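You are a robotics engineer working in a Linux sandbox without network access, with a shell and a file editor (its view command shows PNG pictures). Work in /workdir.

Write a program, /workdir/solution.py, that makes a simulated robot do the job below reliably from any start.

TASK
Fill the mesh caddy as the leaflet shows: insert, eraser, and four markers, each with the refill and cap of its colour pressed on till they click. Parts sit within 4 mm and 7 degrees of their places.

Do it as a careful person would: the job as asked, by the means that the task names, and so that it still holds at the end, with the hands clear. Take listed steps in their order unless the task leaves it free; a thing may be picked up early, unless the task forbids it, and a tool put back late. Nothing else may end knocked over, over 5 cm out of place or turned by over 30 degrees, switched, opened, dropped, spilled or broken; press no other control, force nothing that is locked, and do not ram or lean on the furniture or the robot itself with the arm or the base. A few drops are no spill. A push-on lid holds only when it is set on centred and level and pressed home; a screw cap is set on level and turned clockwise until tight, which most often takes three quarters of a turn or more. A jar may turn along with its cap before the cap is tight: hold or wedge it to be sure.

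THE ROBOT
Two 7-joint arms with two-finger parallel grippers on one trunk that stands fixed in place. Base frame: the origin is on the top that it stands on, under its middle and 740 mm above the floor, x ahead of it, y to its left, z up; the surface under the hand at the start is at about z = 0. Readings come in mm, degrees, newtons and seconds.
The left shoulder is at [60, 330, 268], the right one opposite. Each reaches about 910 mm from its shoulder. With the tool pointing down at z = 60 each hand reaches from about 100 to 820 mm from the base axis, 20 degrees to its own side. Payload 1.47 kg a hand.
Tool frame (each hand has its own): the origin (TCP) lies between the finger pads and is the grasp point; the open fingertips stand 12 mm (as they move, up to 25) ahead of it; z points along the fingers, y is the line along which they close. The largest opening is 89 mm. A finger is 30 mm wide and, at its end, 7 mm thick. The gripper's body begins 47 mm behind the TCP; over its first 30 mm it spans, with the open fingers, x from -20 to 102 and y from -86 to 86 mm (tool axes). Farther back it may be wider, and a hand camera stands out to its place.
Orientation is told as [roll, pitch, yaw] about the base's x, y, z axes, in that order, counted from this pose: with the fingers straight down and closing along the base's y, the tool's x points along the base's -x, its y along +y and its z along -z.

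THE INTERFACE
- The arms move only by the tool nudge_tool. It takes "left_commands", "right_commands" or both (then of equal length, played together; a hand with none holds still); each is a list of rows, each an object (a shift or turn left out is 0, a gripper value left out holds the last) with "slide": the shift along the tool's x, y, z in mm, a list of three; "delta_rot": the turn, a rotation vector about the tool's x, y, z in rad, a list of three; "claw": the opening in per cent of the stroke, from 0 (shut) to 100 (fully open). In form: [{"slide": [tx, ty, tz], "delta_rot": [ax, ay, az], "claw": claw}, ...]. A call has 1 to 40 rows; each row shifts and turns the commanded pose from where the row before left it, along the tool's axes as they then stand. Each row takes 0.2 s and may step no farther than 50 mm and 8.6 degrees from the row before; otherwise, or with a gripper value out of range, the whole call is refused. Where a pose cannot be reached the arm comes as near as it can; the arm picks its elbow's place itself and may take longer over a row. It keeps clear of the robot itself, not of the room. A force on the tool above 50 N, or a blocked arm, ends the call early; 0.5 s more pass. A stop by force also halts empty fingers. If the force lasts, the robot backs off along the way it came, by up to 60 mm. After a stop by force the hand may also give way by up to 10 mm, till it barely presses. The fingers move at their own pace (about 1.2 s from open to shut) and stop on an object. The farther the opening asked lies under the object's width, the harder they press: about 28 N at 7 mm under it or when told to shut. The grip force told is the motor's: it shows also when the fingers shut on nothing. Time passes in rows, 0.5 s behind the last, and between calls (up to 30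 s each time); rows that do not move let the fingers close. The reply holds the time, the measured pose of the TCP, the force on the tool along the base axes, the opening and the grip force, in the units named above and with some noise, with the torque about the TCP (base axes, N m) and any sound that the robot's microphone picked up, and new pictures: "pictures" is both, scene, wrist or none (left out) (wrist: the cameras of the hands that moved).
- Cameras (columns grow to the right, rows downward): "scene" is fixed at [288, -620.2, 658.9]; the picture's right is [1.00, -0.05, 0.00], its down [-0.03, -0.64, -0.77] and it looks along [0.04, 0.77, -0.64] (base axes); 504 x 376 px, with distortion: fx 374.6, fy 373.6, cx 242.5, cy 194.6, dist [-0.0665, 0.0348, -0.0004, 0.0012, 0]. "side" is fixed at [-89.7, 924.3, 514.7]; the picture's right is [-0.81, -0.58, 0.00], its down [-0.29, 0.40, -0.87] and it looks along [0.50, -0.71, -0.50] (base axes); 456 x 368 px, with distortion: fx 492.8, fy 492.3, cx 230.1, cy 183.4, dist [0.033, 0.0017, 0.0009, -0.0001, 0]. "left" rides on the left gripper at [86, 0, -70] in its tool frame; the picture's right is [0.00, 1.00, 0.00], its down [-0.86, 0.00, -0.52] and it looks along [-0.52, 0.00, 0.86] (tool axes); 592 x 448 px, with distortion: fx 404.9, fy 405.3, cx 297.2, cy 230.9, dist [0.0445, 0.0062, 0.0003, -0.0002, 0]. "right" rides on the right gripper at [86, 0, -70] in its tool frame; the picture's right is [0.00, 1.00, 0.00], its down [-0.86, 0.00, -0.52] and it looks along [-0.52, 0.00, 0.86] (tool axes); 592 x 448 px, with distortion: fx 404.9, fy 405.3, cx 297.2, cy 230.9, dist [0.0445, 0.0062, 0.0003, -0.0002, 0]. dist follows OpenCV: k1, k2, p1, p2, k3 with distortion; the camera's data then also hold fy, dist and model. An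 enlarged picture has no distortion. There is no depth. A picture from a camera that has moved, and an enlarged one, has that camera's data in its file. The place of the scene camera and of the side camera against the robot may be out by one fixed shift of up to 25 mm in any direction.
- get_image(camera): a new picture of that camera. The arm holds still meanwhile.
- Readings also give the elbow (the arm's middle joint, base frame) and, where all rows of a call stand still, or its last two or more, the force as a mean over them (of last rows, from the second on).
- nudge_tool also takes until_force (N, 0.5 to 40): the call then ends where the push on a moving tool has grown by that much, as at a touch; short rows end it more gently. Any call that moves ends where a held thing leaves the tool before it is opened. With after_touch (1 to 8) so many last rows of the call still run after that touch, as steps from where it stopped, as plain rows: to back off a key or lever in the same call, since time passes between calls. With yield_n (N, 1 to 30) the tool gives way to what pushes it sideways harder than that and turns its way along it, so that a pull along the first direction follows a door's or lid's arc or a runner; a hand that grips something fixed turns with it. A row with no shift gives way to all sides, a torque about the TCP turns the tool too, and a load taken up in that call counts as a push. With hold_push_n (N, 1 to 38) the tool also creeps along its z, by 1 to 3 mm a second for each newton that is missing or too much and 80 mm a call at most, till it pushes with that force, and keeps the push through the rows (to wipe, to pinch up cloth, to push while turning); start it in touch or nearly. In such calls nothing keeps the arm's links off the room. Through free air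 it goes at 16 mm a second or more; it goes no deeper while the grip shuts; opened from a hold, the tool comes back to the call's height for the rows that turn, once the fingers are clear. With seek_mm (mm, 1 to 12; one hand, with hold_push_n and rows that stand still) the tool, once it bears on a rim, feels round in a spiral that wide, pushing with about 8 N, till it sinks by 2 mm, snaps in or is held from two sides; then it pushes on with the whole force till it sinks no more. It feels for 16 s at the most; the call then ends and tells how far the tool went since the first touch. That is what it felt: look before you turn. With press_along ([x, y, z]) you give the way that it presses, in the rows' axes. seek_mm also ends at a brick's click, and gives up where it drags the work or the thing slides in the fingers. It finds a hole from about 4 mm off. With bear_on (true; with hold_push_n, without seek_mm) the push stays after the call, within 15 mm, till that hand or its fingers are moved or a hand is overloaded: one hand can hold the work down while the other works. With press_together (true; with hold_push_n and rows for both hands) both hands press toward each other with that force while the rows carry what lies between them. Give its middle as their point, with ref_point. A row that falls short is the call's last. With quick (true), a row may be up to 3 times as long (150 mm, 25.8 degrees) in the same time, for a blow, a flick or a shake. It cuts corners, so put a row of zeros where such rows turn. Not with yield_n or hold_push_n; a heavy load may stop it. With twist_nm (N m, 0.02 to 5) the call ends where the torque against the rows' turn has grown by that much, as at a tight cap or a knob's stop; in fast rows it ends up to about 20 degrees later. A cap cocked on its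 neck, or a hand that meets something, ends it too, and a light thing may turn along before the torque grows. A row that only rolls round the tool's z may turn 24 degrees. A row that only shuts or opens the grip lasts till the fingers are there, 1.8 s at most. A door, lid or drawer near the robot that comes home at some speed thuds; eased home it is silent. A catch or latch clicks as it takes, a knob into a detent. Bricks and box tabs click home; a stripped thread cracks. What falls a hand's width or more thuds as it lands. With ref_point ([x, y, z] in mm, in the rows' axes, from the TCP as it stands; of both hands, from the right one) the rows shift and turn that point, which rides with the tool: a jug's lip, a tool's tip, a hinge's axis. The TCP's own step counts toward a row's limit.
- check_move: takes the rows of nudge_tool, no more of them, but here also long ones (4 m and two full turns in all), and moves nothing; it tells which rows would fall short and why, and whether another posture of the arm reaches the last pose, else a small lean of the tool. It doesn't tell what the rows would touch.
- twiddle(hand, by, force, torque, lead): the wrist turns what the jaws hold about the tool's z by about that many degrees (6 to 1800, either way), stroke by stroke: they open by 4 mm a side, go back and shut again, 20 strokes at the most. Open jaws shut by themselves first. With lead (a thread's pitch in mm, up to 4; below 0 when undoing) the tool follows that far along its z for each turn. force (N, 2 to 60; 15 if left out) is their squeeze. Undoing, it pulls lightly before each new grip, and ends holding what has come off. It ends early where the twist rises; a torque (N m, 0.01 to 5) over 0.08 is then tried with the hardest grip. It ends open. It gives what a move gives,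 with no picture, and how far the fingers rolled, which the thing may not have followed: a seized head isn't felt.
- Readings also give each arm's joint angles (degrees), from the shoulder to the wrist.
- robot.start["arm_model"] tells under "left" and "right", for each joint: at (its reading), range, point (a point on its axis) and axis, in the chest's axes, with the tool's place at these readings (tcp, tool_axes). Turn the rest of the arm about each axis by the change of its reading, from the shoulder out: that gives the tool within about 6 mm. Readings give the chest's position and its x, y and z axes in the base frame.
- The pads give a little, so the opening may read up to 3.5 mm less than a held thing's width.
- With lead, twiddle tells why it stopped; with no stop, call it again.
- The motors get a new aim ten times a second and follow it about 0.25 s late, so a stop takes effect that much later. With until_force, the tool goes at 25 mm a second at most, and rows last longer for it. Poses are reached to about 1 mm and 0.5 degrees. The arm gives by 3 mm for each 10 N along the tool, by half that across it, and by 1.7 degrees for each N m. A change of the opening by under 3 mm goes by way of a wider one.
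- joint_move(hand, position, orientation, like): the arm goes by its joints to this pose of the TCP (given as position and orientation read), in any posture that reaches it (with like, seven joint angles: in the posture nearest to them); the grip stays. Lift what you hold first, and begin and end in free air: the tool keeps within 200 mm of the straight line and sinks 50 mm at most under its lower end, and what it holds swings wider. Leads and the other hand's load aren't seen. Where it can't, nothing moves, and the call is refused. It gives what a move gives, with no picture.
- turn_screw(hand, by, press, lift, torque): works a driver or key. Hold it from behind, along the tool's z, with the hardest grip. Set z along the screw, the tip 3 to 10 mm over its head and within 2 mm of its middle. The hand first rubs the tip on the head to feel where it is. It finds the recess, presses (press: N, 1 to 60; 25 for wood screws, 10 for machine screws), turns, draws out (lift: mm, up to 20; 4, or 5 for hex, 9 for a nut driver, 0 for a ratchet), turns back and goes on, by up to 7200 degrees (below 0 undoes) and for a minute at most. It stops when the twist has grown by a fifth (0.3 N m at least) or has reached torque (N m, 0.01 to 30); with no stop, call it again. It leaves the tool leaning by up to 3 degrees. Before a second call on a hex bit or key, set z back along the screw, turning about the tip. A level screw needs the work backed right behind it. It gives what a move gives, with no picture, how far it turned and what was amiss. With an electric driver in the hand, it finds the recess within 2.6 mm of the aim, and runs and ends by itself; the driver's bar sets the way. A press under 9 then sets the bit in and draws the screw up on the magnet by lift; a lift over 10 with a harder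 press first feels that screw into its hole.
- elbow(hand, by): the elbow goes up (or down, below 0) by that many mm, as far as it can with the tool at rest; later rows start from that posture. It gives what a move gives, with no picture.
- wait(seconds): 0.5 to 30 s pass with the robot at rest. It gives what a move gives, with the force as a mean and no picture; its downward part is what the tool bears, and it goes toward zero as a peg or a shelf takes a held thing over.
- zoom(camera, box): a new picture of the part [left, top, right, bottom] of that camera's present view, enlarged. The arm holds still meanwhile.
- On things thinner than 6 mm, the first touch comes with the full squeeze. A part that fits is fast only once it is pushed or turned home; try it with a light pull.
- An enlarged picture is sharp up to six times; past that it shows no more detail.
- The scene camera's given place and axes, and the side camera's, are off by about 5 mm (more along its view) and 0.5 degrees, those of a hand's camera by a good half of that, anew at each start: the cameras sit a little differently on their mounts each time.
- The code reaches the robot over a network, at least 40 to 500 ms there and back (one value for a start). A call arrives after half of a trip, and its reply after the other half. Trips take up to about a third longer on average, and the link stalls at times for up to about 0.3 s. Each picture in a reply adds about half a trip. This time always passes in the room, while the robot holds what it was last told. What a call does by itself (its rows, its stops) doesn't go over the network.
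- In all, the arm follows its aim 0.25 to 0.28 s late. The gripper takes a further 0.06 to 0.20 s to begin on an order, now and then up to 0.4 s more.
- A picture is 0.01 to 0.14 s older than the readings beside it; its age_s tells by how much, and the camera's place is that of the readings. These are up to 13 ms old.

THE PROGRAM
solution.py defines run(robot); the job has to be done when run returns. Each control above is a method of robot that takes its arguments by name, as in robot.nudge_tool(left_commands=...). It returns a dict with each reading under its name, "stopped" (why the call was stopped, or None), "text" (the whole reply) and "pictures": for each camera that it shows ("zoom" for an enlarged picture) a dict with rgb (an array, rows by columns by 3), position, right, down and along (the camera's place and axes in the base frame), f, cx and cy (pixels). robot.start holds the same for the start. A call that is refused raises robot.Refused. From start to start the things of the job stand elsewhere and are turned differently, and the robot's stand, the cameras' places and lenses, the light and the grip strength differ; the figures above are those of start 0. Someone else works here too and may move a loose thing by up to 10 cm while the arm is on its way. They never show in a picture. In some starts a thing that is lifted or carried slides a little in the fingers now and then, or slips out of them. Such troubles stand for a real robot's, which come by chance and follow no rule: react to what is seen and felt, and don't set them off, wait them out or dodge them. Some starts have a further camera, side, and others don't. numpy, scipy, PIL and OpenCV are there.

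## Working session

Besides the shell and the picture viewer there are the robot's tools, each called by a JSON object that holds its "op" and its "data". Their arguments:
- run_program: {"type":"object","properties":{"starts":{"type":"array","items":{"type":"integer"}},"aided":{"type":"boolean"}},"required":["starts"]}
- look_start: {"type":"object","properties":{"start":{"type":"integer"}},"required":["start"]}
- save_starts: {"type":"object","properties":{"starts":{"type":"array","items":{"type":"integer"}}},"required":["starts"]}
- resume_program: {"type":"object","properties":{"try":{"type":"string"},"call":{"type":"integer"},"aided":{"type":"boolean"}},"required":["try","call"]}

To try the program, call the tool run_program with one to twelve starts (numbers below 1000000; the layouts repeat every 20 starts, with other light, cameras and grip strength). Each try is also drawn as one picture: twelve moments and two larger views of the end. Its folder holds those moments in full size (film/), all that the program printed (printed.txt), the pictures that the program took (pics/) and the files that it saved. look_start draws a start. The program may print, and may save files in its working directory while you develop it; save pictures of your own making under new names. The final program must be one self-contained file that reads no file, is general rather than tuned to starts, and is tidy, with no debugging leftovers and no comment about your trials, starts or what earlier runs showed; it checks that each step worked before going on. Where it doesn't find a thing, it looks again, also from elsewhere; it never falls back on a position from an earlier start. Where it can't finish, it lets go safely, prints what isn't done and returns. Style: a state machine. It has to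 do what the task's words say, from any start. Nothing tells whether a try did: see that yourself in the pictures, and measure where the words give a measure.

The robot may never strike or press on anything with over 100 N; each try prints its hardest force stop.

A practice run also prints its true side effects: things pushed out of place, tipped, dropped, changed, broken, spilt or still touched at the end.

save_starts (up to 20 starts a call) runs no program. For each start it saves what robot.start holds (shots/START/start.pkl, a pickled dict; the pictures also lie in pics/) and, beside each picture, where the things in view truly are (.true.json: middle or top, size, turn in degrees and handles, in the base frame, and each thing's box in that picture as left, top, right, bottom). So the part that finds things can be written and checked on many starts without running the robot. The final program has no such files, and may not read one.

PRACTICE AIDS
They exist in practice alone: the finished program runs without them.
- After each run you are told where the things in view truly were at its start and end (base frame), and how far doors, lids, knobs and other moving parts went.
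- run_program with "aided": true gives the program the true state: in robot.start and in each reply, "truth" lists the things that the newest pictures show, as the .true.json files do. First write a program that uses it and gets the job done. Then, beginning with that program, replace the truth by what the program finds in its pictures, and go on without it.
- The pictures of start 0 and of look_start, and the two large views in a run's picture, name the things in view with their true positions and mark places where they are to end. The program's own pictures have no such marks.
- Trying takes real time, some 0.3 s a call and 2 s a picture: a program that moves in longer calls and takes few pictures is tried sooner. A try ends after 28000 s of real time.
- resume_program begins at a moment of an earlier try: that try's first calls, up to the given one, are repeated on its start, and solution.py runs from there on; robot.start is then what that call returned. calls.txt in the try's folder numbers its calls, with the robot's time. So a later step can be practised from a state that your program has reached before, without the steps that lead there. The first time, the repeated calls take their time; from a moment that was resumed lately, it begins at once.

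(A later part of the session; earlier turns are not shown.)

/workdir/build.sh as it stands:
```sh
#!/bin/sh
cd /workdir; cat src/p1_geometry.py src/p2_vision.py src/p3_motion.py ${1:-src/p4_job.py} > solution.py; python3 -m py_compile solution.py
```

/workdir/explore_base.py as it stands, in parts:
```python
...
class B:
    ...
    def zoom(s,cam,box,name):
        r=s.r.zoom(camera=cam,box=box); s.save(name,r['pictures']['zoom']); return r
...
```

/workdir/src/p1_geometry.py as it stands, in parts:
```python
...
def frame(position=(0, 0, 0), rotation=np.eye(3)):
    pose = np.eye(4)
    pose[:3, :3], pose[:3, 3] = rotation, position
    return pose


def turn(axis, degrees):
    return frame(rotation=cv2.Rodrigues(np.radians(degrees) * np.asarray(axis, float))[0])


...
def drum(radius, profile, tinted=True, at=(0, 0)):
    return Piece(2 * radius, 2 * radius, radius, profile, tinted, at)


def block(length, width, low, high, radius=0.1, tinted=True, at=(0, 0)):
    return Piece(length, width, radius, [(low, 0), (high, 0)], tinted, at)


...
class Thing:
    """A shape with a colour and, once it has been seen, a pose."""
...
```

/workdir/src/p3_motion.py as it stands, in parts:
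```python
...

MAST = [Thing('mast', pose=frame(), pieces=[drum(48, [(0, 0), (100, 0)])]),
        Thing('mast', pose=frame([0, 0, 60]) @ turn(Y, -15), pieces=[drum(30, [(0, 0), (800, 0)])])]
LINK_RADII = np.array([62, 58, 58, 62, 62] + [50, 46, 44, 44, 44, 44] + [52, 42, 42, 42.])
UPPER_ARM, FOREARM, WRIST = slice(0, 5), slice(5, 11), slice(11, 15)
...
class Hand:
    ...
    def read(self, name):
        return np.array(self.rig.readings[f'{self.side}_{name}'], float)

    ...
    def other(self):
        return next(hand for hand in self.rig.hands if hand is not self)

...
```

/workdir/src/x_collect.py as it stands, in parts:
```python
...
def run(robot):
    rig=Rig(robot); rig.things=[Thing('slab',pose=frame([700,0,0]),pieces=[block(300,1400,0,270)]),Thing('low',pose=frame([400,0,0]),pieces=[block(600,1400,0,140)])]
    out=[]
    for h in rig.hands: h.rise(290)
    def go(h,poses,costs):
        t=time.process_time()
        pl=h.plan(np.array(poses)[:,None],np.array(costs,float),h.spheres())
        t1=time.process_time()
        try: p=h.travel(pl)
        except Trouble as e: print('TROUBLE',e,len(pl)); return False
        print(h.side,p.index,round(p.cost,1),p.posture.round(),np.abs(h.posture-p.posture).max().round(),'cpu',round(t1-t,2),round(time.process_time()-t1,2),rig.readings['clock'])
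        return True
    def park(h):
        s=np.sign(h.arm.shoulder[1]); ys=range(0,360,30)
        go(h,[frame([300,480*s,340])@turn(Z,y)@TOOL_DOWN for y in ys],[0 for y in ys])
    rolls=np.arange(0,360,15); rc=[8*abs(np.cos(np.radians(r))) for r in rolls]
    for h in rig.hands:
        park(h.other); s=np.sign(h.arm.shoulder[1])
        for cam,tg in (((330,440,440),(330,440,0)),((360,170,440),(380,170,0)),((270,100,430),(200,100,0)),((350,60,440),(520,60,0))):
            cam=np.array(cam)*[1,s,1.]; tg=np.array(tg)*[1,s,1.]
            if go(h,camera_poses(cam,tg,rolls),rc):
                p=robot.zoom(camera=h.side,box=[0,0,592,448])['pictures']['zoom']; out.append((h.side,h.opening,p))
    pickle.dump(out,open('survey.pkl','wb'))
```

View /workdir/v/mast.png

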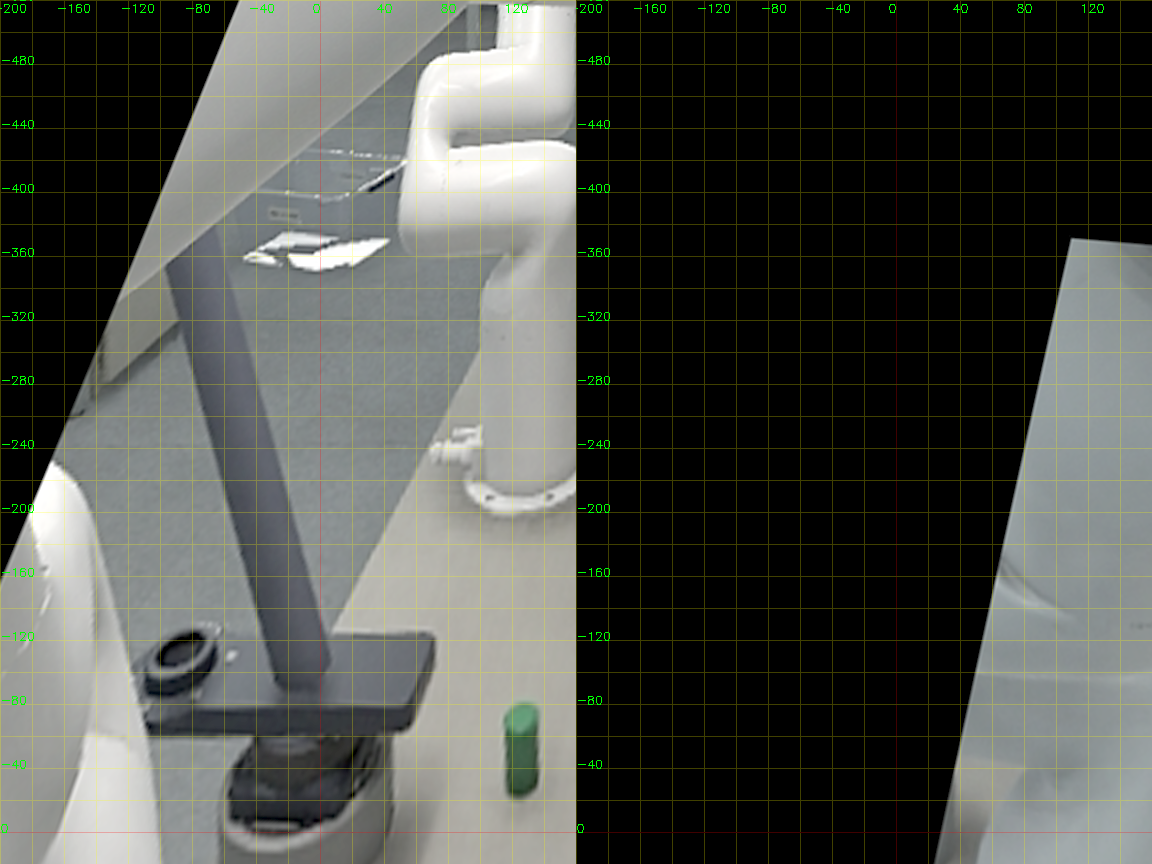

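View /workdir/v/mast2.png

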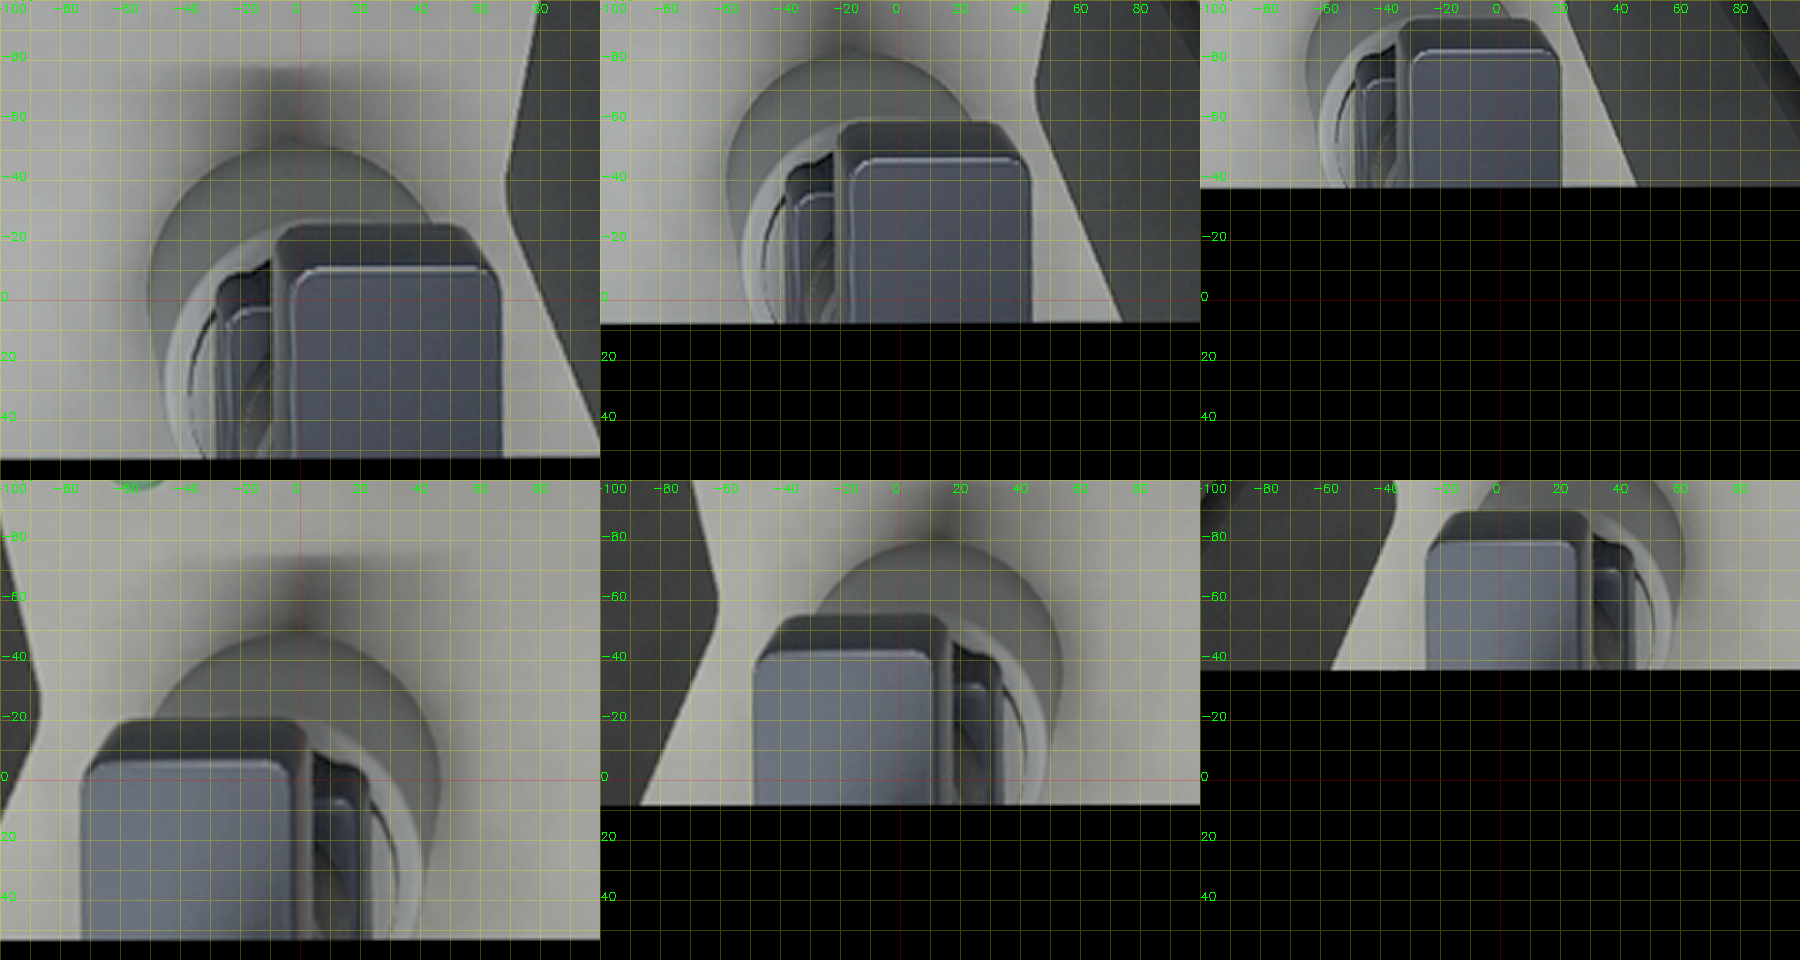

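```bash
cd /workdir && python3 - <<'E'
import re
s=open('src/p3_motion.py').read()
old=s[s.index('MAST = ['):s.index('LINK_RADII =')]
new='''MAST = [Thing('mast', pose=frame(), pieces=[drum(50, [(0, 0), (55, 0)]), drum(42, [(55, 0), (92, 0)]),
                                            block(200, 56, 92, 116, 6, at=(-20, 0))]),
        Thing('mast', pose=frame([-8, 0, 100]) @ turn(Y, -14), pieces=[drum(22, [(0, 0), (800, 0)])])]
'''
open('src/p3_motion.py','w').write(s.replace(old,new))
s=open('src/x_collect.py').read()
s=s.replace("((350,60,440),(520,60,0))):","((350,60,440),(520,60,0)),((230,170,400),(90,170,0)),((240,500,400),(130,470,0))):")
s=s.replace("p=robot.zoom(camera=h.side,box=[0,0,592,448])['pictures']['zoom']; out.append((h.side,h.opening,p))","r=robot.zoom(camera=h.side,box=[0,0,592,448]); out.append((h.side,h.opening,r['pictures']['zoom'],r.get('truth'),h.posture,h.other.posture))")
s=s.replace("pickle.dump(out,","pickle.dump((robot.start,out),")
open('src/x_collect.py','w').write(s)
E
./build.sh src/x_collect.py
```

```text
(no output)
```

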